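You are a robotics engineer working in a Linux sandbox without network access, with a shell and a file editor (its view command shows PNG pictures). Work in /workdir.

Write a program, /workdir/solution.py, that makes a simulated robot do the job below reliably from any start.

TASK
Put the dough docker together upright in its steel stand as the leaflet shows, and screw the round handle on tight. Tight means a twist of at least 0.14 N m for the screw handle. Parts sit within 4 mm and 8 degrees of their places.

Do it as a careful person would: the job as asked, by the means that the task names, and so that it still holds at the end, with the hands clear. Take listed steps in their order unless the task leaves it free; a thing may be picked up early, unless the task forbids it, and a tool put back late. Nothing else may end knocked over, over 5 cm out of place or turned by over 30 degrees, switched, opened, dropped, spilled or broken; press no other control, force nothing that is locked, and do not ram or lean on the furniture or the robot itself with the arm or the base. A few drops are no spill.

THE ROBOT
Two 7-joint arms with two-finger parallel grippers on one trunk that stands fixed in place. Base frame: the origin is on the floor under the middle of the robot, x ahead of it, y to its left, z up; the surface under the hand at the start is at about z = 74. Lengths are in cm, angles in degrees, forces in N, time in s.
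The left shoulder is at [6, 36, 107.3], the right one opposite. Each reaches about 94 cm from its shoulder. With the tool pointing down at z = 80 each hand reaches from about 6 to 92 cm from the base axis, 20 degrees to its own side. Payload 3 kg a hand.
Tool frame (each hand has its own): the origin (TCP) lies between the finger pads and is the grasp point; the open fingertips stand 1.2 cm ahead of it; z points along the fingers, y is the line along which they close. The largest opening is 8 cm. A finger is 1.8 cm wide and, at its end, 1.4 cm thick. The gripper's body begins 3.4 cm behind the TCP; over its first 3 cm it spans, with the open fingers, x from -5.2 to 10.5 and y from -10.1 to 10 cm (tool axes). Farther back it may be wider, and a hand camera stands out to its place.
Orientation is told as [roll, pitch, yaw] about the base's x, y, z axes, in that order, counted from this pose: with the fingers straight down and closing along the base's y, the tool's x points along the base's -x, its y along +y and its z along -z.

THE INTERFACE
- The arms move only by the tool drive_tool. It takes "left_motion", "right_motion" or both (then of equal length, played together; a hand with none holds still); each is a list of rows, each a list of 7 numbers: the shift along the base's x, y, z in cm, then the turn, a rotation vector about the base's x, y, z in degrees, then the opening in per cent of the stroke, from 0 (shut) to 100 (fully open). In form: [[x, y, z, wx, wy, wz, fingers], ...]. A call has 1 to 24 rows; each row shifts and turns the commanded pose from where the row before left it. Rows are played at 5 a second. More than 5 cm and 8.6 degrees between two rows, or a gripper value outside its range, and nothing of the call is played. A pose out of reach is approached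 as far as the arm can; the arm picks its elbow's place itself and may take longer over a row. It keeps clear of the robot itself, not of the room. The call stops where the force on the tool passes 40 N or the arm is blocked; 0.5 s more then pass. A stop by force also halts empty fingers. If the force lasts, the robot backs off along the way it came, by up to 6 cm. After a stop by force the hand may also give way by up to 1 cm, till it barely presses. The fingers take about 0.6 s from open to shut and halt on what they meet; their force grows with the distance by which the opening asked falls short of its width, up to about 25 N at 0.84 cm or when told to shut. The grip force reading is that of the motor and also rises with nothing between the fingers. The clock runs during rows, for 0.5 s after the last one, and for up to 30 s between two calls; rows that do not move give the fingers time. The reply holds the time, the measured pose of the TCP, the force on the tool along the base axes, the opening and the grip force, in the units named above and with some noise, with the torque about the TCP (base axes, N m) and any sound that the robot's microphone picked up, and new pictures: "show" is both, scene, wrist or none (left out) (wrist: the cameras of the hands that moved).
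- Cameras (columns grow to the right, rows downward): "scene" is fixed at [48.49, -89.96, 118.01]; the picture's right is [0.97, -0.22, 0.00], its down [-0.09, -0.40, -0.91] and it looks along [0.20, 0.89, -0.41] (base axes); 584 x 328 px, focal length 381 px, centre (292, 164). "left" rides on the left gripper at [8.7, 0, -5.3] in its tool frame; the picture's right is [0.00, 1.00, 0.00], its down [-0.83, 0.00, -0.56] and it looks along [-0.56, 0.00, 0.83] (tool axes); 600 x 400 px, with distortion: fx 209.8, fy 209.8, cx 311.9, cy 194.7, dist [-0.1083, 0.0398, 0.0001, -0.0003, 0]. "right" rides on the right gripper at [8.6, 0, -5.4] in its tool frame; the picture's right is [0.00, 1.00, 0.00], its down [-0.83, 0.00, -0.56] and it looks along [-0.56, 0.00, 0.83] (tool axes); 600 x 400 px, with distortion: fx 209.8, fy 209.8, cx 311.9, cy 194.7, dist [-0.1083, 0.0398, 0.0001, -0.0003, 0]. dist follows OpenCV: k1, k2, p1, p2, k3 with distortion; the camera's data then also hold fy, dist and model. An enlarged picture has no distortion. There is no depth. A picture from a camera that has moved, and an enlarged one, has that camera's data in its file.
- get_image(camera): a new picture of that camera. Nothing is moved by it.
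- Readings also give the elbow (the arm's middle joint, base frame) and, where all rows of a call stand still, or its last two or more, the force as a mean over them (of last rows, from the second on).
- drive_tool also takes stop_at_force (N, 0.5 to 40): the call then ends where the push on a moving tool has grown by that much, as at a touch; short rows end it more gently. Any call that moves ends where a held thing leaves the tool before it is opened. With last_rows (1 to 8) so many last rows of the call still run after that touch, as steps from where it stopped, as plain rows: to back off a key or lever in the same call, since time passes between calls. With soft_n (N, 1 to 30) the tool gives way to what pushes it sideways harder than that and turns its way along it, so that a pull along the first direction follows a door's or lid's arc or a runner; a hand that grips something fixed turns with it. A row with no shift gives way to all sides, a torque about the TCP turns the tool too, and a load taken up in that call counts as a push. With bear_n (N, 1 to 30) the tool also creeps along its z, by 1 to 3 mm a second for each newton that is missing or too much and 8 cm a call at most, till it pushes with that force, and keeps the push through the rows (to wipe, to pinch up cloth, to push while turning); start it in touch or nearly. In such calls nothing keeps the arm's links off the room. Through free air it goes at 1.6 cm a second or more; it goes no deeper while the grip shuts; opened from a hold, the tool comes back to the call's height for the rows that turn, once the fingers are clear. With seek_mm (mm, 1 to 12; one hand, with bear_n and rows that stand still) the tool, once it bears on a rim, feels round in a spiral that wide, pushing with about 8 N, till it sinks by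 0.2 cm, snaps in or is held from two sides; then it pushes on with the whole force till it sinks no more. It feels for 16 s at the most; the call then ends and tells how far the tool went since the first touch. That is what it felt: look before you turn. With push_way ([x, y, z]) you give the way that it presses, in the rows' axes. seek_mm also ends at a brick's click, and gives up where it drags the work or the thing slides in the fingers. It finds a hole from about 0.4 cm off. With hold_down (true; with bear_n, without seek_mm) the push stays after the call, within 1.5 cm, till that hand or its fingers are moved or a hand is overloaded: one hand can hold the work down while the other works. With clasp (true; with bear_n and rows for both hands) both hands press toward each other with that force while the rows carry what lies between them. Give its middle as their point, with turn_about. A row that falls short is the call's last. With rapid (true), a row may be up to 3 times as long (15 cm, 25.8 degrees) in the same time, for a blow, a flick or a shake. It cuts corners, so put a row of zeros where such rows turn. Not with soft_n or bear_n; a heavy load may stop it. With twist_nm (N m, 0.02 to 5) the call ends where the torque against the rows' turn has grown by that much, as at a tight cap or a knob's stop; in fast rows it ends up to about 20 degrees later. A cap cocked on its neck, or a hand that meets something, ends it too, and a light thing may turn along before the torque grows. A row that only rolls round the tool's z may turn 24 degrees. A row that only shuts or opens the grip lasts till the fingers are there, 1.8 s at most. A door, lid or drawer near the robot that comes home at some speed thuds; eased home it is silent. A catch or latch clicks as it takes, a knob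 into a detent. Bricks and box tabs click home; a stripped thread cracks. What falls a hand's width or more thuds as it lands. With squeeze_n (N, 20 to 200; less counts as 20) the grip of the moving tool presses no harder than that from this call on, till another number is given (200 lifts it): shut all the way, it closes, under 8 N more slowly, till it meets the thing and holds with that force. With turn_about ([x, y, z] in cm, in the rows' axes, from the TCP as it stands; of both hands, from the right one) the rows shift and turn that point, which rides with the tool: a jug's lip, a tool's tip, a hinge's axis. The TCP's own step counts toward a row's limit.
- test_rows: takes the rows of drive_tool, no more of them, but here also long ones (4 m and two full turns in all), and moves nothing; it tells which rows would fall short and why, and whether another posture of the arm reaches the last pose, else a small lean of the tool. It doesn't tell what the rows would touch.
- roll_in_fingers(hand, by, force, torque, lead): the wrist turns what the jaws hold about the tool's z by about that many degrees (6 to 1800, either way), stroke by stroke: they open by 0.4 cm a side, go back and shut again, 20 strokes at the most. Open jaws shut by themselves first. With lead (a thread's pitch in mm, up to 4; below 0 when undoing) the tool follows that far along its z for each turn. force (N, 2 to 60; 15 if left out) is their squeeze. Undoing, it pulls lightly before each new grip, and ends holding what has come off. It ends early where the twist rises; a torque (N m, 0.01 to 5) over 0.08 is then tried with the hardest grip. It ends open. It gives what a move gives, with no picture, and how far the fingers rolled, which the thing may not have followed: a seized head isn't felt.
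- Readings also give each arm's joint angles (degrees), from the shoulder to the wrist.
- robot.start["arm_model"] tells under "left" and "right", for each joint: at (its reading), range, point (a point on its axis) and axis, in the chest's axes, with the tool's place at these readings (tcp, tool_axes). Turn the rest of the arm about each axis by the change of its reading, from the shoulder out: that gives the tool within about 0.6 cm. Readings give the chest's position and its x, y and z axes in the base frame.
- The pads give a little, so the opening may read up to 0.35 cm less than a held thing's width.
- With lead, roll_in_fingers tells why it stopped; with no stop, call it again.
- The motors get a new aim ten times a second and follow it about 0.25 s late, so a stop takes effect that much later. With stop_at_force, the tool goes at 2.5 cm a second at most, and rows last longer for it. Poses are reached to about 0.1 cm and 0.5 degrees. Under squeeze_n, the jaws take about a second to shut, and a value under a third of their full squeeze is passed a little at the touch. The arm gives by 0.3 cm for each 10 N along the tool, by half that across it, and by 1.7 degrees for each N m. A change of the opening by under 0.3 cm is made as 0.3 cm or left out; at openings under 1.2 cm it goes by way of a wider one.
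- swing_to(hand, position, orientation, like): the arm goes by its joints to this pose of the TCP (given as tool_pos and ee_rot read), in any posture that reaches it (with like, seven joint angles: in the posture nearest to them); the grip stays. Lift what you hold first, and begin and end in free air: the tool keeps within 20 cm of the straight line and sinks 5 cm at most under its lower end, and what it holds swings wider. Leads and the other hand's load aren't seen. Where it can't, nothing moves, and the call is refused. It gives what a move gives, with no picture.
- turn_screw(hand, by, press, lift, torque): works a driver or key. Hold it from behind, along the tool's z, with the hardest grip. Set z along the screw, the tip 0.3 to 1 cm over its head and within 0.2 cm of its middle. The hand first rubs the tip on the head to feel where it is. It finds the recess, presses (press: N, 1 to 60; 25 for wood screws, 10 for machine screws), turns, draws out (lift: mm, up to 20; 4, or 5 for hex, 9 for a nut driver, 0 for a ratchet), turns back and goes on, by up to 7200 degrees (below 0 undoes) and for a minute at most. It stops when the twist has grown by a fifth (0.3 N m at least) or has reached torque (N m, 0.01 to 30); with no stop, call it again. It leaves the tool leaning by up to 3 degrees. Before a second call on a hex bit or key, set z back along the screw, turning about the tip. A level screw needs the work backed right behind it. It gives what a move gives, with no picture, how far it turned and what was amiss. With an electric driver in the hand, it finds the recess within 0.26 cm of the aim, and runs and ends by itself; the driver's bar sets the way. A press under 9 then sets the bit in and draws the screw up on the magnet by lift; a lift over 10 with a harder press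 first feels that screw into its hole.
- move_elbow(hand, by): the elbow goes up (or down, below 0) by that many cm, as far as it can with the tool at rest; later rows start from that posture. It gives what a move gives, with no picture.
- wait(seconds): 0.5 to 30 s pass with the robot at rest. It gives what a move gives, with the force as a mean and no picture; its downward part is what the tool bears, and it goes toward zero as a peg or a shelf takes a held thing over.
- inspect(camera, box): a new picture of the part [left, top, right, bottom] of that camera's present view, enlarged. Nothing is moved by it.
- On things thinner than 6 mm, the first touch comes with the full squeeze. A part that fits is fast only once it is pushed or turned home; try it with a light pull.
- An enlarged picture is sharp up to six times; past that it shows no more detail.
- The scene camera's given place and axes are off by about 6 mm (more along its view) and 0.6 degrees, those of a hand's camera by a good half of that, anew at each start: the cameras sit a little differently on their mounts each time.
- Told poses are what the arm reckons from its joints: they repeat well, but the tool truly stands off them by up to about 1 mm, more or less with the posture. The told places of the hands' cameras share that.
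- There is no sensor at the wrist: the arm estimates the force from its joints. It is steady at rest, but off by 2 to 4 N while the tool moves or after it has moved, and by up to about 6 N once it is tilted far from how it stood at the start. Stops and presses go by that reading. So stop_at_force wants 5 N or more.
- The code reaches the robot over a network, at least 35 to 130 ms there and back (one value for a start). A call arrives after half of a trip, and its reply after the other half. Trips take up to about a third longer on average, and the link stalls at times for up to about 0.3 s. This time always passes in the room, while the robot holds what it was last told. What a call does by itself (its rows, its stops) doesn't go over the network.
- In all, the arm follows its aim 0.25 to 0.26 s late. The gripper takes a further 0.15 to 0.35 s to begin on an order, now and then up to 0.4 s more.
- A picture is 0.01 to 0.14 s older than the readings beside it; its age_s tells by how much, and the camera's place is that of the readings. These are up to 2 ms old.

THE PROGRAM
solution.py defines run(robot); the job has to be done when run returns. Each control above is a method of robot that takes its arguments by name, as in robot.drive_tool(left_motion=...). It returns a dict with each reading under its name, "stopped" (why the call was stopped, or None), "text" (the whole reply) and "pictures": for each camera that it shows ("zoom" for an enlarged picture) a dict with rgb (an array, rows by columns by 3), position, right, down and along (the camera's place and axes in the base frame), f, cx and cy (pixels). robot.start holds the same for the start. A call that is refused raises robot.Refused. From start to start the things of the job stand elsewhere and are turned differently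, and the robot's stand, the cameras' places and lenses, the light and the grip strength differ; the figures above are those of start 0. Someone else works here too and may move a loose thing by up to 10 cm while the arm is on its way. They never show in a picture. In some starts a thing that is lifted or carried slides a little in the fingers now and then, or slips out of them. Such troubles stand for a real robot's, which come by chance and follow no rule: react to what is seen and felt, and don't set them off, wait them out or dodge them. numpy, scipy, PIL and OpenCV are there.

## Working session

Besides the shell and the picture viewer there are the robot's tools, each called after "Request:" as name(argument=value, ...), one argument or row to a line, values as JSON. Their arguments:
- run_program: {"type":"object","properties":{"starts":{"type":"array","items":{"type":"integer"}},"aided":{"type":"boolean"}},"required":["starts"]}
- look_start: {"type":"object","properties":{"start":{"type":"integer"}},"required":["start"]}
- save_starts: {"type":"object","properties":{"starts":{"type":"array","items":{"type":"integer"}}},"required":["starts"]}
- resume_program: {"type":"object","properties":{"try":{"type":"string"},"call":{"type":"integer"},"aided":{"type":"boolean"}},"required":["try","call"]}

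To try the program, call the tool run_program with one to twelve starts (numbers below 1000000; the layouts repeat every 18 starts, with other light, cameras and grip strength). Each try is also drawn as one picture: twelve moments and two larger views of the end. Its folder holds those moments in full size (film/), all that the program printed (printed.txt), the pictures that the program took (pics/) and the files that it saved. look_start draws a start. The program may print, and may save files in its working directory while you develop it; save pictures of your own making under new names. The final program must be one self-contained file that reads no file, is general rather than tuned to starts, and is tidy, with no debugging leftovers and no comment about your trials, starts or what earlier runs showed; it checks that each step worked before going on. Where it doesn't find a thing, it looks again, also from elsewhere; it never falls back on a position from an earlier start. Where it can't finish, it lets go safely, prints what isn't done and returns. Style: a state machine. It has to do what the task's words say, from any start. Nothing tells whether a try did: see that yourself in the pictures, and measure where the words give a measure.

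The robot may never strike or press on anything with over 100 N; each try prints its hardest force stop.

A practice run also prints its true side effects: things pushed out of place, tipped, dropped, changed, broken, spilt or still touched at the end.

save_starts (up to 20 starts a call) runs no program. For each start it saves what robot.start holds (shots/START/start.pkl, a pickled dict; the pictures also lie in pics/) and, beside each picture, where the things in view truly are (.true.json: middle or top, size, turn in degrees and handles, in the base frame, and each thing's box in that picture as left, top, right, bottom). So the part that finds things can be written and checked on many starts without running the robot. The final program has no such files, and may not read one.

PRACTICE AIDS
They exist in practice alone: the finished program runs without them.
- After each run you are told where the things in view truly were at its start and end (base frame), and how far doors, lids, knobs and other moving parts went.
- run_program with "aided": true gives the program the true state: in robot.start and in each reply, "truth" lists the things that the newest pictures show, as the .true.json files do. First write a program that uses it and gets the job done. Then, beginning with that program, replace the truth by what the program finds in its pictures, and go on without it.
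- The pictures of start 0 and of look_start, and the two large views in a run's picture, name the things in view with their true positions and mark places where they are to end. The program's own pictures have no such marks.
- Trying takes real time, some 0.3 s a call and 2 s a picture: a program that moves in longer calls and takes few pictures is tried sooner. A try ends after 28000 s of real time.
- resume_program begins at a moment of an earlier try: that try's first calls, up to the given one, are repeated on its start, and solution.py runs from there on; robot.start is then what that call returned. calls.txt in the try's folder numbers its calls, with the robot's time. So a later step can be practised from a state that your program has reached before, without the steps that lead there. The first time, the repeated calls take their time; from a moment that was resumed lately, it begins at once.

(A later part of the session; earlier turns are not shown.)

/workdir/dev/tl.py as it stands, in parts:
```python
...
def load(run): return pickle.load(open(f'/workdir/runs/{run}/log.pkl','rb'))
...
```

```bash
cd /workdir; cat dev/p0_base.py dev/p1_vision.py dev/p2_models.py
```

```text
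"""Put the dough docker together in its stand and screw the handle on.

Lengths are in cm and angles in degrees. A "frame" is a 4x4 matrix; a "pose" is
[x, y, z, roll, pitch, yaw] of a tool, with the yaw counted on past a half turn.
"""
import itertools

import cv2
import numpy as np
from scipy import ndimage
from scipy.spatial.transform import Rotation

# ---------------------------------------------------------------- geometry

X, Y, Z = np.eye(3)
TOOL_DOWN = np.diag([-1.0, 1.0, -1.0])


def unit(v):
    return v / np.maximum(np.linalg.norm(v, axis=-1, keepdims=True), 1e-9)


def turn(vector):
    """Rotation matrix of a rotation vector."""
    return Rotation.from_rotvec(vector, degrees=True).as_matrix()


def turn_vector(matrix):
    return Rotation.from_matrix(matrix).as_rotvec(degrees=True)


def turn_onto(a, b):
    """The least rotation that takes direction a to direction b."""
    axis = np.cross(a, b)
    return turn(unit(axis if np.linalg.norm(axis) > 1e-9 else X) * angle(a, b))


def angle(a, b):
    return np.degrees(np.arccos(np.clip(unit(a) @ unit(b), -1, 1)))


def heading(v):
    return np.degrees(np.arctan2(v[..., 1], v[..., 0]))


def wrap(a, period=360):
    return (a + period / 2) % period - period / 2


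def apart(a, b):
    """Distance of two points as seen from above."""
    return np.linalg.norm(np.asarray(a)[..., :2] - np.asarray(b)[..., :2], axis=-1)


def frame(position=(0, 0, 0), rotation=np.eye(3)):
    result = np.eye(4)
    result[:3, :3], result[:3, 3] = rotation, position
    return result


def level(position, yaw=0.0):
    return frame(position, turn(Z * yaw))


def inverse(f):
    return frame(-f[:3, :3].T @ f[:3, 3], f[:3, :3].T)


def carry(f, points):
    """Points of frame f, told in the frame that f is told in."""
    return np.asarray(points) @ f[:3, :3].T + f[:3, 3]


def tool_axes(poses):
    return Rotation.from_euler("xyz", np.asarray(poses)[..., 3:], degrees=True).as_matrix() @ TOOL_DOWN


def frame_of(pose):
    return frame(pose[:3], tool_axes(pose))


def pose_of(f):
    return np.r_[f[:3, 3], Rotation.from_matrix(f[:3, :3] @ TOOL_DOWN).as_euler("xyz", degrees=True)]


def circle(radius, z, count=48):
    a = np.arange(count) * 2 * np.pi / count
    return np.c_[radius * np.cos(a), radius * np.sin(a), np.full(count, z)]


def lathe(*profile, count=48):
    """Points on a round convex body with the given (radius, z) profile."""
    return np.vstack([circle(r, z, count) for r, z in profile])


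def block(xs, ys, zs):
    return np.array(list(itertools.product(xs, ys, zs)), float)


def rounded_block(length, width, radius, zs):
    ring = circle(radius, 0, 24) @ turn(Z * 7.5)
    ring[:, :2] += np.sign(ring[:, :2]) * [length / 2 - radius, width / 2 - radius]
    return np.vstack([ring + Z * z for z in zs])


# ---------------------------------------------------------------- pictures

WOOD = np.array([0.26, -0.41])  # log(R/G), log(B/G) of the table top in a neutral picture


def soft(value, width):
    return np.clip(0.5 + value / (2 * width), 0, 1)


class View:
    """An undistorted picture and the frame of its camera."""

    def __init__(self, picture, tone=(*WOOD, 4.85)):
        rgb = np.ascontiguousarray(picture["rgb"])
        self.f, self.centre = picture["f"], np.array([picture["cx"], picture["cy"]])
        if picture.get("dist") is not None:
            lens = np.array([[self.f, 0, self.centre[0]], [0, self.f, self.centre[1]], [0, 0, 1]])
            rgb = cv2.undistort(rgb, lens, np.array(picture["dist"], float))
        axes = np.c_[picture["right"], picture["down"], picture["along"]]
        self.camera = frame(picture["position"], Rotation.from_matrix(axes).as_matrix())
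        self.size = np.array(rgb.shape[1::-1])
        self.logs = np.log(cv2.GaussianBlur(rgb.astype(np.float32), (0, 0), 1.0 if self.f > 400 else 0.7) + 6)
        self.tone = tone  # the wood's two colour ratios and its log brightness in this camera
        self.hidden = np.zeros(rgb.shape[:2], np.uint8)
        self.maps = {}

    def seen_from(self, f):
        """The same view, with its camera told in frame f."""
        other = object.__new__(View)
        other.__dict__.update(self.__dict__, camera=inverse(f) @ self.camera)
        return other

    def local(self, points):
        return (points - self.camera[:3, 3]) @ self.camera[:3, :3]

    def project(self, points):
        p = self.local(points)
        return p[..., :2] / np.maximum(p[..., 2:], 0.3) * self.f + self.centre

    def inside(self, pixels, margin=2):
        return np.all((pixels >= margin) & (pixels <= self.size - 1 - margin), axis=-1)

    def read(self, image, pixels):
        pixels = np.asarray(pixels, np.float32)
        flat = pixels.ndim == 2
        values = cv2.remap(image, pixels[None] if flat else pixels, None, cv2.INTER_LINEAR,
                           borderMode=cv2.BORDER_REPLICATE)
        return values[0] if flat else values

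    def paint(self, bodies, mask=None):
        """Mask of convex bodies, each given by its points."""
        mask = np.zeros_like(self.hidden) if mask is None else mask
        for body in bodies:
            hull = cv2.convexHull(np.clip(self.project(body), -2e4, 2e4).astype(np.float32))
            cv2.fillConvexPoly(mask, np.round(hull * 8).astype(np.int32), 1, shift=3)
        return mask

    def colour(self, name):
        """How well each pixel shows the named colour, from 0 to 1."""
        if name not in self.maps:
            red = self.logs[..., 0] - self.logs[..., 1] + WOOD[0] - self.tone[0]
            blue = self.logs[..., 2] - self.logs[..., 1] + WOOD[1] - self.tone[1]
            light = self.logs.mean(2) - self.tone[2]
            grey = np.minimum.reduce([soft(blue - 0.6 * red + 0.38, 0.1), soft(red + 0.2, 0.1),
                                      soft(0.13 - blue, 0.08), soft(0.3 - red, 0.08)])
            self.maps[name] = {
                "red": lambda: soft(red + 0.5 * blue - 0.33, 0.2),
                "blue": lambda: soft(blue - 0.4 * red - 0.22, 0.2),
                "green": lambda: np.minimum(soft(-0.15 - red, 0.15), soft(-0.1 - blue, 0.1)),
                "grey": lambda: grey,
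                "pale": lambda: np.minimum(grey, soft(light + 0.6, 0.2)),
                "black": lambda: np.minimum(grey, soft(-0.4 - light, 0.2)),
                "dark": lambda: soft(-0.75 - light, 0.6),
                "any": lambda: np.zeros_like(light),
            }[name]().astype(np.float32)
        return self.maps[name]

    def layers(self, name):
        """The three log colours and the named colour's map, as one image."""
        if (name, "layers") not in self.maps:
            self.maps[name, "layers"] = np.dstack([self.logs, self.colour(name)])
        return self.maps[name, "layers"]


class Shape:
    """A thing's edges: the outline of its convex bodies, and rims that are seen from one side."""

    def __init__(self, colour, bodies=(), rims=(), plain=()):
        self.colour = colour
        self.bodies = list(bodies) + list(plain)
        self.coloured = [True] * len(bodies) + [False] * len(plain)
        self.rims = list(rims)  # (line of points, direction from which it is seen, colour ends there)

    def edges(self, place, view, count=160):
        """Points along the edges in view, their outward normals, and whether the colour ends there."""
        lines = []
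        for body, coloured in zip(self.bodies, self.coloured):
            pixels = view.project(carry(place, body)).astype(np.float32)
            hull = cv2.convexHull(pixels, returnPoints=False).ravel()
            lines.append((body[np.r_[hull, hull[0]]], coloured, True))
        eye = carry(inverse(place), view.camera[:3, 3])
        lines += [(line, coloured, False) for line, side, coloured in self.rims
                  if unit(eye - line[0]) @ side > 0.12]
        starts = np.vstack([line[:-1] for line, _, _ in lines])
        ends = np.vstack([line[1:] for line, _, _ in lines])
        flags = np.vstack([np.tile(rest, (len(line) - 1, 1)) for line, *rest in lines])
        a, b = view.project(carry(place, starts)), view.project(carry(place, ends))
        lengths = np.minimum(np.linalg.norm(b - a, axis=1), 900)
        run = np.cumsum(lengths)
        marks = np.arange(1.0, run[-1], np.clip(run[-1] / count, 2, 12))
        k = np.searchsorted(run, marks)
        points = ends[k] - ((run[k] - marks) / lengths[k])[:, None] * (ends - starts)[k]
        normals = unit(b - a)[k, ::-1] * [1, -1]
        pixels = view.project(carry(place, points))
        keep = view.inside(pixels)
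        if keep.any():
            keep &= view.read(view.hidden, pixels) == 0
            if len(self.bodies) > 1:
                whole = view.paint([carry(place, body) for body in self.bodies])
                keep &= ~flags[k, 1] | (view.read(whole, np.round(pixels + 2.2 * normals)) == 0)
        return points[keep], normals[keep], flags[k, 0][keep]


def edge_strength(view, colour, pixels, normals, coloured, reach):
    """Offsets along each normal and how much an edge shows there, from 0 to 1."""
    step = max(1.0, reach / 16)
    offsets = np.arange(-reach - step, reach + step + 0.01, step)
    profile = view.read(view.layers(colour), pixels[:, None] + offsets[:, None] * normals[:, None])
    change = profile[:, 2:] - profile[:, :-2]
    contrast = np.linalg.norm(change[..., :3], axis=2)
    contrast = contrast / (contrast + 0.14)
    if colour == "any":
        return offsets[1:-1], contrast
    ending = np.clip(-change[..., 3], 0, None)
    ending = 0.45 * contrast + 0.55 * ending / (ending + 0.1)
    return offsets[1:-1], np.where(coloured[:, None], ending, contrast)


def find_edges(view, colour, pixels, normals, coloured, reach):
    """For each pixel: how far along its normal the likeliest edge lies, and its strength."""
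    offsets, strength = edge_strength(view, colour, pixels, normals, coloured, reach)
    rows = np.arange(len(pixels))
    peaks = np.zeros_like(strength)
    peaks[:, 1:-1] = strength[:, 1:-1] * (strength[:, 1:-1] >= np.maximum(strength[:, :-2], strength[:, 2:]))
    best = np.clip(np.argmax(peaks * (1 - 0.45 * (offsets / reach) ** 2), axis=1), 1, len(offsets) - 2)
    left, top, right = (strength[rows, best + i] for i in (-1, 0, 1))
    between = np.clip(0.5 * (left - right) / np.minimum(left - 2 * top + right, -1e-6), -0.5, 0.5)
    return offsets[best] + between * (offsets[1] - offsets[0]), peaks[rows, best]


def best_shift(view, shape, place, reach):
    """The shift in the picture, up to reach pixels, that lays the shape best on edges."""
    points, normals, coloured = shape.edges(place, view)
    if len(points) < 10:
        return np.zeros(2)
    span = int(reach * 1.42) + 2
    offsets, strength = edge_strength(view, shape.colour, view.project(carry(place, points)), normals, coloured, span)
    line = np.arange(-reach, reach + 0.01, max(1.0, reach / 30))
    shifts = np.stack(np.meshgrid(line, line), -1).reshape(-1, 2)
    column = (shifts @ normals.T - offsets[0]) / (offsets[1] - offsets[0])
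    votes = view.read(strength.astype(np.float32) ** 2,
                      np.dstack([column, np.broadcast_to(np.arange(len(points)), column.shape)])).mean(1)
    return shifts[np.argmax(votes * (1 - 0.1 * (shifts ** 2).sum(1) / reach ** 2))]


def fit(sights, guess, spread, reaches=(16, 10, 6, 4, 3), search=0.0, slack=1.0):
    """Lay a thing on its edges in several views; gives its frame and the share of edge that is met.

    sights: (view, shape) pairs. spread: how far the guess may be off, as three shifts and three
    turns. search: how far to look for it first. slack: scales how far the views may disagree.
    """
    place = guess.copy()
    ranges = np.array([np.linalg.norm(view.local(place[:3, 3])) for view, _ in sights])
    scales = np.array([view.f for view, _ in sights]) / ranges
    shifts = np.array([best_shift(view, shape, place, min(search * scale, 110)) if search else np.zeros(2)
                       for (view, shape), scale in zip(sights, scales)])
    loose = np.repeat(slack * scales * (0.01 + 0.0015 * ranges), 2)
    prior = 1 / np.r_[spread, loose] ** 2
    met = [0.0]
    for reach in reaches:
        normal, gradient, met = np.diag(prior), np.zeros(len(prior)), []
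        off = np.r_[place[:3, 3] - guess[:3, 3], turn_vector(place[:3, :3] @ guess[:3, :3].T), shifts.ravel()]
        for i, (view, shape) in enumerate(sights):
            points, normals, coloured = shape.edges(place, view)
            if len(points) < 10:
                met.append(0.0)
                continue
            points = carry(place, points)
            pixels = view.project(points) + shifts[i]
            miss, strength = find_edges(view, shape.colour, pixels, normals, coloured, reach)
            local = view.local(points)
            pull = np.c_[normals, -(normals * local[:, :2]).sum(1) / local[:, 2]] * (view.f / local[:, 2:])
            pull = pull @ view.camera[:3, :3].T
            rows = np.zeros((len(points), len(prior)))
            rows[:, :3] = pull
            rows[:, 3:6] = np.radians(np.cross(points - place[:3, 3], pull))
            rows[:, 6 + 2 * i:8 + 2 * i] = normals
            trust = np.clip(strength / 0.3 - 1, 0, 1)
            weight = trust / (1 + (miss / (0.4 * reach)) ** 2) * 60 / len(points)
            normal += rows.T @ (rows * weight[:, None])
            gradient += rows.T @ (weight * miss)
            met.append(np.mean(trust * np.exp(-0.5 * (miss / 1.5) ** 2)))
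        step = np.linalg.solve(normal, gradient - prior * off)
        place = frame(place[:3, 3] + step[:3], turn(step[3:6]) @ place[:3, :3])
        shifts = shifts + step[6:].reshape(-1, 2)
    discord = np.max(np.abs(shifts.ravel()) / loose)
    return place, 0.5 * (np.mean(met) + np.min(met)) / (1 + (discord / 6) ** 4)


# ---------------------------------------------------------------- what things look like


def rim(radius, z, side):
    return circle(radius, z, 32)[np.r_[0:32, 0]], side * Z, False


def pads_shape(gap):
    """The edges of the two black finger pads, in the tool's frame."""
    seams = np.array([[[0.861, 0.945, 0.8], [0.871, 0.94, -0.45]], [[0.7, 0.8, -0.534], [-0.7, 0.8, -0.535]],
                      [[0.86, 0.1, 1.014], [0.86, 0.7, 1.029]], [[-0.84, 0.6, -0.517], [-0.84, 0.05, -0.503]]])
    seams = seams + Y * gap / 2
    return Shape("dark", rims=[(line, unit(X - Z), True) for line in (*seams, *(seams * [1, -1, 1])[:, ::-1])])


def ring_shape(colour, radius, height, bore):
    h = height / 2
    return Shape(colour, [lathe((radius, -h), (radius, h))],
                 [rim(r, side * h, side) for r in (radius, bore) for side in (1, -1)])


def pin_wheel_shape(q=(1.05, 1.74, 0.4, 0.33, 2.1, 0.17, 2.75, 0.54)):
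    pin = lathe((q[3], 1.6), (q[3], q[4]), (q[5], q[6] - 0.08), (q[5] * 0.6, q[6]), count=12) @ turn(Y * 90).T
    return Shape("grey", [lathe((q[0], -0.7), (q[0], 0.7), count=24), lathe((q[1], -q[2]), (q[1], q[2]), count=32)]
                 + [pin @ turn(Z * a).T for a in range(0, 360, 30)],
                 [rim(r, side * z, side) for r, z in ((q[7], 0.7), (q[0], 0.7), (q[1], q[2])) for side in (1, -1)])


def handle_shape(q=(1.15, 1.25, -1.7, 2.4, 3.0, 0.8, -3.1)):
    return Shape("grey", [lathe((q[0], -3.5), (q[0], q[4]), (q[5], 3.5), count=32), lathe((q[1], q[2]), (q[1], q[3]), count=32)])
```

```bash
cd /workdir; cat dev/tl.py dev/exlib.py dev/show.py mont.py; cat solution.py | tail -80
```

```text
import pickle,sys,os,json,time
from PIL import Image
_src=''.join(open(f'/workdir/dev/{n}').read() for n in sorted(os.listdir('/workdir/dev')) if n[0]=='p' and n[1].isdigit() and n.endswith('.py'))
exec(compile(_src,'sol','exec'),globals())
np.set_printoptions(precision=3,suppress=True,linewidth=170)
def load(run): return pickle.load(open(f'/workdir/runs/{run}/log.pkl','rb'))
def draw(view,items,gamma=0.8):
    im=np.clip((np.exp(view.logs)-6)/255,0,1)**gamma*255; im=np.ascontiguousarray(im.astype(np.uint8))
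    for shape,place in items:
        p,n,c=shape.edges(place,view,300)
        for u,cc in zip(view.project(carry(place,p)),c): cv2.circle(im,tuple(np.round(u*8).astype(int)),7,(255,255,0) if cc else (0,255,255),-1,cv2.LINE_AA,3)
    return im
def sheet(ims,cols=3,sc=1.0,name='/tmp/m.png'):
    w,h=int(600*sc),int(400*sc); M=Image.new('RGB',(cols*w,((len(ims)+cols-1)//cols)*h))
    for k,im in enumerate(ims):
        im=Image.fromarray(im); M.paste(im.resize((int(im.width*sc),int(im.height*sc)),Image.LANCZOS),((k%cols)*w,(k//cols)*h))
    M.save(name)
def toolf(e,h=None):
    h=h or e['cam']; return frame_of(np.r_[e['state'][h+'_tool_pos'],e['state'][h+'_ee_rot']])
def corr_from(run):
    out={}
    L=load(run)
    for h in('left','right'):
        E=[e for e in L if e['cam']==h and e['tag'].startswith('finger') and e['tag'].split()[1] in('100','25')]
        mount=inverse(toolf(E[0]))@View(E[0]['pic']).camera; S=[]
        for e in E:
            v=View(e['pic']); v.camera=mount; S.append((v,pads_shape(e['state'][h+'_finger_gap'])))
        F,sc=fit(S,np.eye(4),[.4,.4,.4,.3,.3,.3],search=0.8,slack=1,reaches=(12,8,5))
        F,sc=fit(S,F,[.4,.4,.4,.3,.3,.3],slack=.05,reaches=(6,4,3,3))
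        out[h]=inverse(mount)@inverse(F)@mount
    return out
def views(run,corr,tone=(.25,-.40,4.85)):
    V=[]
    for e in load(run):
        v=View(e['pic'],tone); v.tag=e['tag']; v.e=e
        if e['cam']!='scene': v.camera=v.camera@corr[e['cam']]; v.tool=toolf(e)
        V.append(v)
    return V
def tune(make,q,vs,guess,spread,steps,rounds=3,search=0.5):
    q=np.array(q,float); P=[fit([(v,make(q)) for v in g],G,spread,search=search)[0] for g,G in zip(vs,guess)]
    def cost(q):
        s=make(q); return np.mean([fit([(v,s) for v in g],p,spread,reaches=(5,4,3,3))[1] for g,p in zip(vs,P)])
    best=cost(q)
    for r in range(rounds):
        for i in range(len(q)):
            for sg in(1,-1):
                while steps[i]:
                    t=q.copy(); t[i]+=sg*steps[i]/2**r; c=cost(t)
                    if c>best+1e-3: best,q=c,t
                    else: break
        P=[fit([(v,make(q)) for v in g],p,spread,reaches=(8,5,4,3))[0] for g,p in zip(vs,P)]
    return q,best,P
import time, pickle
import numpy as np, cv2
from scipy.spatial.transform import Rotation as Rot
R0=np.diag([-1.,1,-1])
def rpy(r,p,y): return Rot.from_euler('xyz',[r,p,y],degrees=True).as_matrix()@R0
def Rz(a): return Rot.from_euler('z',a,degrees=True).as_matrix()
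def Ry(a): return Rot.from_euler('y',a,degrees=True).as_matrix()
def Rx(a): return Rot.from_euler('x',a,degrees=True).as_matrix()
class B:
    def __init__(s,robot):
        s.r=robot; s.last=dict(robot.start); s.grip={h:min(100,robot.start[h+'_finger_gap']/8*100) for h in('left','right')}; s.log=[]; s.cmd={h:s.pose(h) for h in('left','right')}
    def say(s,*a):
        with open('log.txt','a') as f: print(*a,file=f)
    def upd(s,r):
        s.last.update({k:v for k,v in r.items() if k!='pictures'}); return r
    def pose(s,h): return np.array(s.last[h+'_tool_pos']), rpy(*s.last[h+'_ee_rot'])
    def move(s,h,p=None,R=None,grip=None,step=4.0,astep=8.0,tail=0,**kw):
        p0,Ra=s.cmd[h]
        p=p0 if p is None else np.array(p,float); R=Ra if R is None else R
        if grip is not None: s.grip[h]=grip
        w=Rot.from_matrix(R@Ra.T).as_rotvec(degrees=True); d=p-p0
        n=max(1,int(np.ceil(max(np.linalg.norm(d)/step,np.linalg.norm(w)/astep))))
        rows=[[*map(float,d/n),*map(float,w/n),s.grip[h]] for _ in range(n)]+[[0,0,0,0,0,0,s.grip[h]]]*tail
        t=time.time()
        for i in range(0,len(rows),24):
            r=s.upd(s.r.drive_tool(**{h+'_motion':rows[i:i+24]},**kw))
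            if r['stopped']: break
        p1,R1=s.pose(h)
        s.cmd[h]=(p1,R1) if r['stopped'] or kw.get('bear_n') else (p,R)
        ex=[l for l in r['text'].split('\n') if not l.startswith(('left','right','chest','time'))]
        if ex: s.say('   TEXT',ex)
        s.say(f"move {h} to {np.round(p,2)} err {np.round(p1-p,2)} aerr {np.round(Rot.from_matrix(R1@R.T).as_rotvec(degrees=True),2)} F {r[h+'_force']} gap {r[h+'_finger_gap']} gf {r[h+'_grip_force']} stop {r['stopped']} t {r['time']}")
        return r
    def pic(s,cam,box=None,tag=''):
        t=time.time()
        r=s.r.inspect(camera=cam,box=[int(b) for b in box]) if box is not None else s.r.get_image(camera=cam)
        s.upd(r)
        p=r['pictures']['zoom' if box is not None else cam]
        s.log.append(dict(tag=tag,cam=cam,pic=p,state={k:v for k,v in s.last.items() if k not in('pictures','arm_model')}))
        return p
    def zoom_at(s,cam,X,size,tag=''):
        if cam=='scene':
            c=s.r.start['pictures']['scene']; pos=c['position']; A=np.array([c['right'],c['down'],c['along']]); W,H=584,328; dist=np.zeros(5)
        else:
            c=s.r.start['pictures'][cam]; p,R=s.pose(cam); W,H=600,400; dist=np.array(c['dist'])
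            pos=p+R@np.array([8.7,0,-5.3]); A=(R@np.array([[0,1,0],[-.8264,0,-.563],[-.563,0,.8264]]).T).T
        x=A@(np.array(X)-pos)
        K=np.array([[c['f'],0,c['cx']],[0,c['f'],c['cy']],[0,0,1]])
        u=cv2.projectPoints(x[None],np.zeros(3),np.zeros(3),K,dist)[0].ravel()
        hh=max(size/2*c['f']/x[2],H/12); hw=hh*W/H
        u[0]=np.clip(u[0],hw,W-hw); u[1]=np.clip(u[1],hh,H-hh)
        return s.pic(cam,[u[0]-hw,u[1]-hh,u[0]+hw,u[1]+hh],tag)
    def save(s): pickle.dump(s.log,open('log.pkl','wb'))
import sys,pickle,numpy as np
from PIL import Image,ImageDraw
run=sys.argv[1]; cols=int(sys.argv[2]); sc=float(sys.argv[3]); idx=[int(a) for a in sys.argv[4:]]
L=pickle.load(open(f'/workdir/runs/{run}/log.pkl','rb'))
if not idx: idx=range(len(L))
w,h=int(600*sc),int(400*sc)
M=Image.new('RGB',(cols*w,((len(idx)+cols-1)//cols)*h))
for k,i in enumerate(idx):
    im=Image.fromarray(L[i]['pic']['rgb']); im=im.resize((int(im.width*sc),int(im.height*sc))); ImageDraw.Draw(im).text((3,3),f"{i} {L[i]['tag']}",fill=(255,255,0))
    M.paste(im,((k%cols)*w,(k//cols)*h))
M.save('/tmp/m.png')
import sys
from PIL import Image
out=sys.argv[1]; cols=int(sys.argv[2]); fs=sys.argv[3:]
ims=[Image.open(f).convert('RGB') for f in fs]
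w=max(i.width for i in ims); h=max(i.height for i in ims)
rows=(len(ims)+cols-1)//cols
M=Image.new('RGB',(w*cols,h*rows))
for k,i in enumerate(ims): M.paste(i,((k%cols)*w,(k//cols)*h))
M.save(out)
import time, pickle
import numpy as np, cv2
from scipy.spatial.transform import Rotation as Rot
R0=np.diag([-1.,1,-1])
def rpy(r,p,y): return Rot.from_euler('xyz',[r,p,y],degrees=True).as_matrix()@R0
def Rz(a): return Rot.from_euler('z',a,degrees=True).as_matrix()
def Ry(a): return Rot.from_euler('y',a,degrees=True).as_matrix()
def Rx(a): return Rot.from_euler('x',a,degrees=True).as_matrix()
class B:
    def __init__(s,robot):
        s.r=robot; s.last=dict(robot.start); s.grip={h:min(100,robot.start[h+'_finger_gap']/8*100) for h in('left','right')}; s.log=[]; s.cmd={h:s.pose(h) for h in('left','right')}
    def say(s,*a):
        with open('log.txt','a') as f: print(*a,file=f)
    def upd(s,r):
        s.last.update({k:v for k,v in r.items() if k!='pictures'}); return r
    def pose(s,h): return np.array(s.last[h+'_tool_pos']), rpy(*s.last[h+'_ee_rot'])
    def move(s,h,p=None,R=None,grip=None,step=4.0,astep=8.0,tail=0,**kw):
        p0,Ra=s.cmd[h]
        p=p0 if p is None else np.array(p,float); R=Ra if R is None else R
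        if grip is not None: s.grip[h]=grip
        w=Rot.from_matrix(R@Ra.T).as_rotvec(degrees=True); d=p-p0
        n=max(1,int(np.ceil(max(np.linalg.norm(d)/step,np.linalg.norm(w)/astep))))
        rows=[[*map(float,d/n),*map(float,w/n),s.grip[h]] for _ in range(n)]+[[0,0,0,0,0,0,s.grip[h]]]*tail
        t=time.time()
        for i in range(0,len(rows),24):
            r=s.upd(s.r.drive_tool(**{h+'_motion':rows[i:i+24]},**kw))
            if r['stopped']: break
        p1,R1=s.pose(h)
        s.cmd[h]=(p1,R1) if r['stopped'] or kw.get('bear_n') else (p,R)
        ex=[l for l in r['text'].split('\n') if not l.startswith(('left','right','chest','time'))]
        if ex: s.say('   TEXT',ex)
        s.say(f"move {h} to {np.round(p,2)} err {np.round(p1-p,2)} aerr {np.round(Rot.from_matrix(R1@R.T).as_rotvec(degrees=True),2)} F {r[h+'_force']} gap {r[h+'_finger_gap']} gf {r[h+'_grip_force']} stop {r['stopped']} t {r['time']}")
        return r
    def pic(s,cam,box=None,tag=''):
        t=time.time()
        r=s.r.inspect(camera=cam,box=[int(b) for b in box]) if box is not None else s.r.get_image(camera=cam)
        s.upd(r)
        p=r['pictures']['zoom' if box is not None else cam]
        s.log.append(dict(tag=tag,cam=cam,pic=p,state={k:v for k,v in s.last.items() if k not in('pictures','arm_model')}))
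        return p
    def zoom_at(s,cam,X,size,tag=''):
        if cam=='scene':
            c=s.r.start['pictures']['scene']; pos=c['position']; A=np.array([c['right'],c['down'],c['along']]); W,H=584,328; dist=np.zeros(5)
        else:
            c=s.r.start['pictures'][cam]; p,R=s.pose(cam); W,H=600,400; dist=np.array(c['dist'])
            pos=p+R@np.array([8.7,0,-5.3]); A=(R@np.array([[0,1,0],[-.8264,0,-.563],[-.563,0,.8264]]).T).T
        x=A@(np.array(X)-pos)
        K=np.array([[c['f'],0,c['cx']],[0,c['f'],c['cy']],[0,0,1]])
        u=cv2.projectPoints(x[None],np.zeros(3),np.zeros(3),K,dist)[0].ravel()
        hh=max(size/2*c['f']/x[2],H/12); hw=hh*W/H
        u[0]=np.clip(u[0],hw,W-hw); u[1]=np.clip(u[1],hh,H-hh)
        return s.pic(cam,[u[0]-hw,u[1]-hh,u[0]+hw,u[1]+hh],tag)
    def save(s): pickle.dump(s.log,open('log.pkl','wb'))
def truth(b,name):
    return [t for t in b.r.start['truth'] if t['name']==name]
def run(robot):
    b=B(robot); h='right'
    S=np.array(truth(b,'docker stand')[0]['centre']); A=np.array(truth(b,'docker axle')[0]['centre']); H=np.array(truth(b,'screw handle')[0]['centre'])
    b.move('left',[45,34,102],R0)
    for yaw in (0,90,-90):
        b.move(h,[42,-25,90],Rz(yaw/2)@R0)
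        b.move(h,[42,-25,90],Rz(yaw)@R0)
        b.zoom_at('scene',[42,-25,104],36,'hand'); b.zoom_at('scene',[42,-25,95],18,'hand')
    b.move(h,[45,-25,100],R0)
    for x,y in ((58,-38),(58,-18),(72,-18),(72,-38),(64,-28)):
        b.move(h,[x,y,99],R0,tail=1); b.pic(h,None,'wide'); b.zoom_at(h,[63.5,-27.5,75],26,'board'); b.zoom_at(h,H,9,'handle'); b.zoom_at(h,A-[0,0,6],10,'holder')
    b.move(h,[64,-2,99],R0,tail=1); b.pic(h,None,'wide'); b.zoom_at(h,S,18,'stand'); b.zoom_at(h,[83,-14,78],10,'above')
    b.move(h,[50,-10,99],R0,tail=1); b.pic(h,None,'wide'); b.zoom_at(h,S,18,'stand')
    b.move(h,[45,-35,100],R0)
    h='left'
    for x,y in ((56,30),(56,10),(70,10),(70,30)):
        b.move(h,[x,y,99],R0,tail=1); b.pic(h,None,'wide'); b.zoom_at(h,[62.6,22,75],26,'board')
    b.move(h,[45,35,100],R0)
    b.zoom_at('scene',[90,2,87],36,'leaflet')
    b.save()
```

```bash
cd /workdir; python3 mont.py /tmp/m.png 2 start0/pics/000_scene.png start0/pics/000_right.png start0/pics/000_left.png shots/12/pics/*scene.png; ls shots/12/pics; cat shots/12/pics/*scene.true.json | head -c 3000; python3 -c "
import pickle
s=pickle.load(open('shots/0/start.pkl','rb'))
print(s.keys()); print(s['arm_model'])"
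```

```text
000_left.json
000_left.png
000_left.true.json
000_right.json
000_right.png
000_right.true.json
000_scene.json
000_scene.png
000_scene.true.json
{"time_s": 0.0, "things": [{"name": "docker axle", "centre": [78.8, -6.6, 85.0], "size": [2.6, 2.6, 19.6], "yaw": -85.0, "tilt": 0, "foot_top_z": [75.2, 94.8], "box": [356, 122, 371, 214]}, {"name": "guide wheel", "centre": [84.8, -21.8, 75.5], "size": [5.2, 5.2, 1.0], "yaw": -27.0, "tilt": 24, "foot_top_z": [73.7, 77.2], "box": [425, 242, 458, 269]}, {"name": "pin wheel", "centre": [62.3, 27.0, 75.9], "size": [5.5, 5.5, 1.4], "yaw": -123.0, "tilt": 0, "foot_top_z": [75.2, 76.6], "box": [222, 175, 245, 184]}, {"name": "spacer", "centre": [85.0, -9.1, 75.0], "size": [2.2, 2.2, 1.0], "yaw": -94.0, "tilt": 90, "foot_top_z": [73.6, 76.5], "box": [393, 220, 403, 232]}, {"name": "pin wheel", "centre": [64.6, 41.9, 75.9], "size": [5.5, 5.5, 1.4], "yaw": 75.0, "tilt": 0, "foot_top_z": [75.2, 76.6], "box": [219, 159, 239, 166]}, {"name": "spacer", "centre": [78.9, 1.1, 74.5], "size": [2.2, 2.2, 1.0], "yaw": 125.0, "tilt": 180, "foot_top_z": [74.0, 75.0], "box": [338, 209, 349, 218]}, {"name": "pin wheel", "centre": [82.6, 34.4, 75.9], "size": [5.5, 5.5, 1.4], "yaw": -119.0, "tilt": 0, "foot_top_z": [75.2, 76.6], "box": [290, 159, 311, 166]}, {"name": "spacer", "centre": [73.6, -22.5, 75.7], "size": [2.2, 2.2, 1.0], "yaw": 19.0, "tilt": 0, "foot_top_z": [75.2, 76.2], "box": [376, 262, 391, 275]}, {"name": "pin wheel", "centre": [80.9, 43.6, 75.9], "size": [5.5, 5.5, 1.4], "yaw": 138.0, "tilt": 0, "foot_top_z": [75.2, 76.6], "box": [274, 151, 293, 158]}, {"name": "guide wheel", "centre": [61.2, -22.9, 75.5], "size": [5.2, 5.2, 1.0], "yaw": 82.0, "tilt": 25, "foot_top_z": [73.7, 77.3], "box": [290, 271, 327, 304]}, {"name": "screw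 handle", "centre": [72.4, -9.1, 76.4], "size": [2.5, 2.5, 7.0], "yaw": 58.0, "tilt": 90, "foot_top_z": [74.9, 78.0], "box": [316, 222, 357, 238]}, {"name": "axle board", "centre": [72.3, -12.7, 76.1], "size": [20.0, 23.0, 4.2], "yaw": -85.0, "tilt": 0, "foot_top_z": [74.0, 78.2], "box": [263, 208, 435, 294]}, {"name": "pin wheel board", "centre": [72.8, 35.1, 75.0], "size": [20.0, 21.0, 2.0], "yaw": -91.0, "tilt": 0, "foot_top_z": [74.0, 76.0], "box": [220, 156, 315, 188]}, {"name": "docker stand", "centre": [74.5, 11.5, 76.6], "size": [14.0, 14.0, 5.2], "yaw": -90.0, "tilt": 0, "foot_top_z": [74.0, 79.2], "box": [273, 176, 336, 214]}]}dict_keys(['stopped', 'text', 'time', 'left_tool_pos', 'left_ee_rot', 'left_force', 'left_ft_torque', 'left_finger_gap', 'left_grip_force', 'left_joint angles', 'left_elbow', 'right_tool_pos', 'right_ee_rot', 'right_force', 'right_ft_torque', 'right_finger_gap', 'right_grip_force', 'right_joint angles', 'right_elbow', 'chest position', 'chest axes', 'pictures', 'arm_model'])
{'left': {'at': [9.2, 0.82, 5.17, 126.33, -0.06, 52.7, 14.48], 'range': [[-164.0, 164.0], [-99.0, 99.0], [-164.0, 164.0], [6.0, 174.0], [-164.0, 164.0], [-33.0, 179.0], [-209.0, 119.0]], 'point': [[6.0, 36.0, 0.0], [6.0, 36.0, 0.0], [6.45, 35.93, 31.6], [14.44, 33.88, 31.48], [48.91, 25.03, 14.86], [48.91, 25.03, 14.86], [57.46, 22.83, 4.19]], 'axis': [[0.0, 0.0, -1.0], [0.1599, 0.9871, 0.0], [-0.0142, 0.0023, -0.9999], [0.2481, 0.9687, -0.0013], [-0.7719, 0.1985, 0.6039], [0.2487, 0.9686, -0.0004], [-0.0023, 0.0011, 1.0]], 'slides': [False, False, False, False, False, False, False], 'tcp': [57.48, 22.82, -5.81], 'tool_axes': [[-1.0, -0.0014, -0.0023], [-0.0014, 1.0, -0.0011], [0.0023, -0.0011, -1.0]]}, 'right': {'at': [7.79, -12.22, 6.89, 134.32, 1.74, 57.85, 13.58],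 'range': [[-164.0, 164.0], [-99.0, 99.0], [-164.0, 164.0], [6.0, 174.0], [-164.0, 164.0], [-33.0, 179.0], [-209.0, 119.0]], 'point': [[6.0, -36.0, 0.0], [6.0, -36.0, 0.0], [-0.63, -36.91, 30.88], [7.17, -34.84, 32.62], [42.97, -25.92, 19.15], [42.97, -25.92, 19.15], [51.52, -23.85, 8.45]], 'axis': [[0.0, 0.0, 1.0], [-0.1355, 0.9908, 0.0], [-0.2097, -0.0287, 0.9773], [-0.2507, 0.9677, -0.0254], [0.8227, 0.1991, -0.5324], [-0.2351, 0.972, 0.0003], [-0.0005, 0.0002, -1.0]], 'slides': [False, False, False, False, False, False, False], 'tcp': [51.51, -23.85, -1.55], 'tool_axes': [[-1.0, -0.0003, 0.0005], [-0.0003, 1.0, 0.0002], [-0.0005, 0.0002, -1.0]]}}
```

View /tmp/m.png

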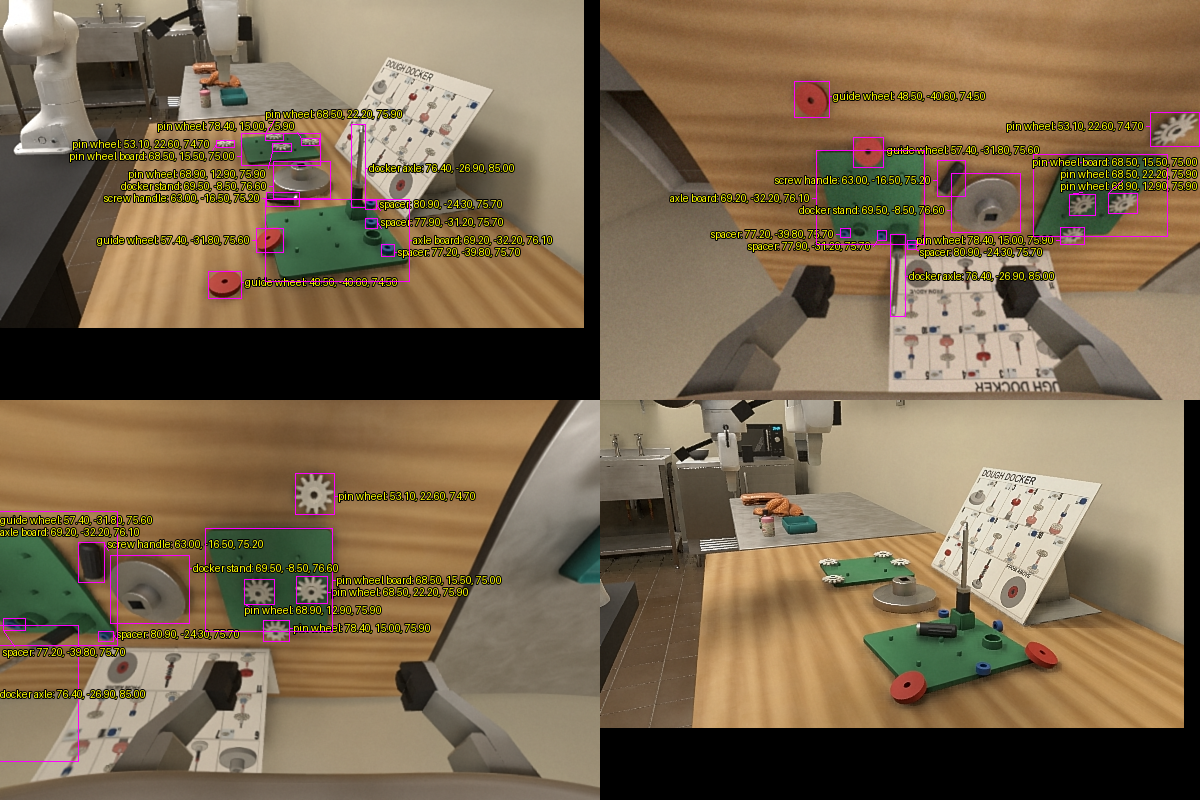

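```bash
cd /workdir; python3 - <<'E'
import json,glob,pickle
for s in range(18):
    T={}
    for f in glob.glob(f'shots/{s}/pics/*.true.json'):
        for t in json.load(open(f))['things']: T[(t['name'],tuple(t['centre']))]=t
    st=pickle.load(open(f'shots/{s}/start.pkl','rb'))
    o=[]
    for (n,c),t in sorted(T.items()):
        k={'docker axle':'A','guide wheel':'G','pin wheel':'P','spacer':'s','screw handle':'H','docker stand':'ST'}.get(n)
        if k: o.append(f"{k}({c[0]:.0f},{c[1]:.0f}"+(f",t{t['tilt']}" if t['tilt']%180 and k!='H' else '')+')')
    print(s,' '.join(o),'| z0',round(st['left_tool_pos'][2]),round(st['right_tool_pos'][2]))
E
python3 - <<'E'
import pickle
L=pickle.load(open('/workdir/runs/005_start4/log.pkl','rb'))
print([(i,e['tag']) for i,e in enumerate(L)])
E
cat dev/dims3.py | head -30
```

```text
0 A(76,-27) ST(70,-8) G(48,-41) G(57,-32,t26) P(53,23) P(68,22) P(69,13) P(78,15) H(63,-16) s(77,-40) s(78,-31) s(81,-24) | z0 101 106
1 A(70,-22) ST(64,-4) G(53,-24) G(55,-36) P(48,26) P(59,11) P(64,24) P(68,11) H(65,-30) s(61,-17,t50) s(62,-38,t52) s(78,-34) | z0 106 108
2 A(70,-16) ST(64,2) G(52,-28,t28) G(57,-12,t27) P(55,35,t34) P(61,17) P(70,31) P(72,22) H(72,-21) s(50,-18,t90) s(64,-24) s(74,-13) | z0 99 101
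3 A(76,-28) ST(70,-8) G(60,-40) G(79,-42) P(65,31) P(65,10) P(71,22) P(79,12,t29) H(71,-33) s(64,-34) s(71,-39) s(80,-26) | z0 104 101
4 A(70,-22) ST(64,-4) G(46,-32) G(66,-37) P(48,27) P(58,16) P(63,30) P(74,16) H(60,-33) s(58,-23) s(65,-21) s(74,-36) | z0 99 106
5 A(70,-27) ST(64,-8) G(51,-25,t23) G(53,-35) P(48,18) P(57,6) P(67,23) P(73,10) H(55,-50) s(63,-39) s(67,-42) s(75,-37) | z0 108 109
6 A(75,-22) ST(70,-4) G(57,-23) G(61,-36) P(64,33,t17) P(66,13) P(77,17) P(78,29) H(76,-37) s(64,-26) s(81,-25) s(81,-21) | z0 106 108
7 A(76,-22) ST(70,-4) G(62,-34) G(80,-38,t24) P(59,32,t27) P(61,13) P(74,27) P(78,9,t27) H(68,-29) s(56,-29,t37) s(61,-27) s(80,-21) | z0 100 105
8 A(70,-27) ST(64,-8) G(51,-39,t24) G(60,-23) P(55,24) P(57,9) P(68,26,t30) P(70,10) H(59,-34) s(52,-32) s(66,-42) s(66,-31) | z0 100 104
9 A(75,-23) ST(70,-4) G(58,-25) G(61,-36) P(60,14) P(64,28) P(72,10,t20) P(80,32,t19) H(78,-31) s(64,-28) s(71,-36) s(75,-17) | z0 99 102
10 A(70,-27) ST(64,-8) G(43,-40) G(55,-23) P(55,27,t20) P(58,6) P(68,23) P(69,7) H(63,-41) s(56,-30) s(75,-33) s(76,-39,t49) | z0 109 100
11 A(76,-22) ST(70,-4) G(57,-35,t27) G(78,-35) P(51,19) P(71,30) P(71,10,t29) P(80,29,t29) H(70,-46) s(71,-18) s(75,-27) s(83,-21) | z0 105 107
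12 A(79,-7) ST(74,12) G(61,-23,t25) G(85,-22,t24) P(62,27) P(65,42) P(81,44) P(83,34) H(72,-9) s(74,-22) s(79,1) s(85,-9,t90) | z0 99 107
13 A(70,-17) ST(64,2) G(51,-35,t14) G(57,-19) P(48,35) P(56,18) P(68,37,t28) P(72,27) H(66,-16) s(64,-32) s(65,-20) s(72,-34,t90) | z0 104 100
14 A(74,-21) ST(70,-4) G(59,-17,t24) G(60,-36) P(53,25) P(60,16) P(70,13) P(76,31,t31) H(71,-27) s(68,-34) s(78,-35) s(79,-27) | z0 101 106
15 A(70,-22) ST(64,-4) G(52,-19,t26) G(52,-34) P(48,24) P(60,11) P(71,24) P(74,10,t32) H(68,-12) s(68,-26) s(69,-35) s(73,-39,t90) | z0 104 103
16 A(70,-27) ST(64,-8) G(51,-31,t21) G(51,-42,t23) P(49,24) P(57,13) P(68,24) P(73,16) H(73,-33) s(61,-43,t50) s(65,-41) s(76,-23,t90) | z0 100 105
17 A(70,-12) ST(64,6) G(52,-12) G(59,-32) P(53,28,t20) P(56,36) P(66,38) P(72,24) H(74,-21) s(65,-28) s(67,-24) s(72,-27) | z0 105 106
[(0, 'tip'), (1, 'tip'), (2, 'collar'), (3, 'foot'), (4, 'foot'), (5, ''), (6, 'foot'), (7, 'guide wheel'), (8, 'held guide wheel'), (9, 'over guide wheel'), (10, 'pin wheel'), (11, 'held pin wheel'), (12, 'over pin wheel'), (13, 'spacer'), (14, 'held spacer'), (15, 'over spacer'), (16, 'stack')]
exec(open('/workdir/dev/tl.py').read())
C=corr_from('004_start4'); A=views('005_start4',C); B=views('006_start4',C)
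ims=[]
def axle(q):
    return Shape('any',[rounded_block(q[0],q[1],q[2],(q[4],q[3])),rounded_block(q[0]-2*q[4],q[1]-2*q[4],q[2],(0,q[3])),lathe((1.3,q[3]),(1.3,7.6),count=32),lathe((.5,7.6),(.5,18.2),count=24)],[rim(1.3,7.6,1)])
for g in ([A[3]],):
  q,b,P=tune(axle,(1.8,2.4,.3,7.0,.1),[g],[level([70.45,-22,81.25])],[1,1,1,1,1,.5],[.05,0,.1,.1,.05],search=1.5); print('axle',q,b,[(p[:3,3],turn_vector(p[:3,:3])) for p in P])
ims+=[draw(A[3],[(axle(q),P[0])])]
def leaf(q): return Shape('grey',[np.array([[0,-21,q[2]],[0,21,q[2]],[q[0],-21,q[1]],[q[0],21,q[1]]])])
W=[v for v in B if v.tag=='wide']
for v in W:
    v.paint([carry(v.tool,block([-1.2,1.2],[s*3.7,s*6.8],[-3.5,1.3])) for s in(1,-1)]+[carry(v.tool,block([-5,3.4],[-10,10],[-3.3,-6]))],v.hidden)
G=level([90-9.65,1.8-.3,74],2)
q,b,P=tune(leaf,(14,26.5,.2),[W[1:3]+W[5:9]],[G],[1,1,.05,.01,.01,3],[.3,0,.1],search=1); print('leaf',q,b,P[0][:3,3],turn_vector(P[0][:3,:3]))
ims+=[draw(W[6],[(leaf(q),P[0])])]
cube=block([-1.3,1.3],[-1.3,1.3],[-1.3,1.3])@turn(Y*-34.3).T+[9.1,0,-6.1]
hand=[np.vstack([block([-1.6,1.6],[-9.6,9.6],[-3.4]),block([-2.2,2.2],[-10.1,10.1],[-4.4]),block([-3.0,3.0],[-10.1,10.1],[-9,-11.5])]),cube,block([-5.2,-2],[-1.8,1.8],[-3.4,-7.6]),lathe((4.4,-11),(4.4,-28))]
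hand+=[np.vstack([block([-.9,.9],[s*4,s*5.4],[1.2,-.6])]) for s in(1,-1)]+[np.vstack([block([-.9,.9],[s*4.7,s*5.5],[-.6]),block([-1.1,1.1],[s*5.4,s*6.6],[-2.4,-3.4])]) for s in(1,-1)]
hand+=[block([0,9.5],[-2.6,2.6],[-11.3,-15.2])@turn(Z*-45).T]
S=[v for v in B if v.tag=='hand']
T=[frame_of(np.r_[v.e['state']['right_tool_pos'],v.e['state']['right_ee_rot']]) for v in S]
F,sc=fit([(S[1],Shape('any',[cube])),],T[1],[.5,.5,.5,.1,.1,.1],search=2); print(inverse(T[1])@F,sc)
for i in(0,1,3,5):
    im=draw(S[i],[(Shape('any',[b]),T[i]) for b in hand]); ims.append(im)
sheet(ims)
```

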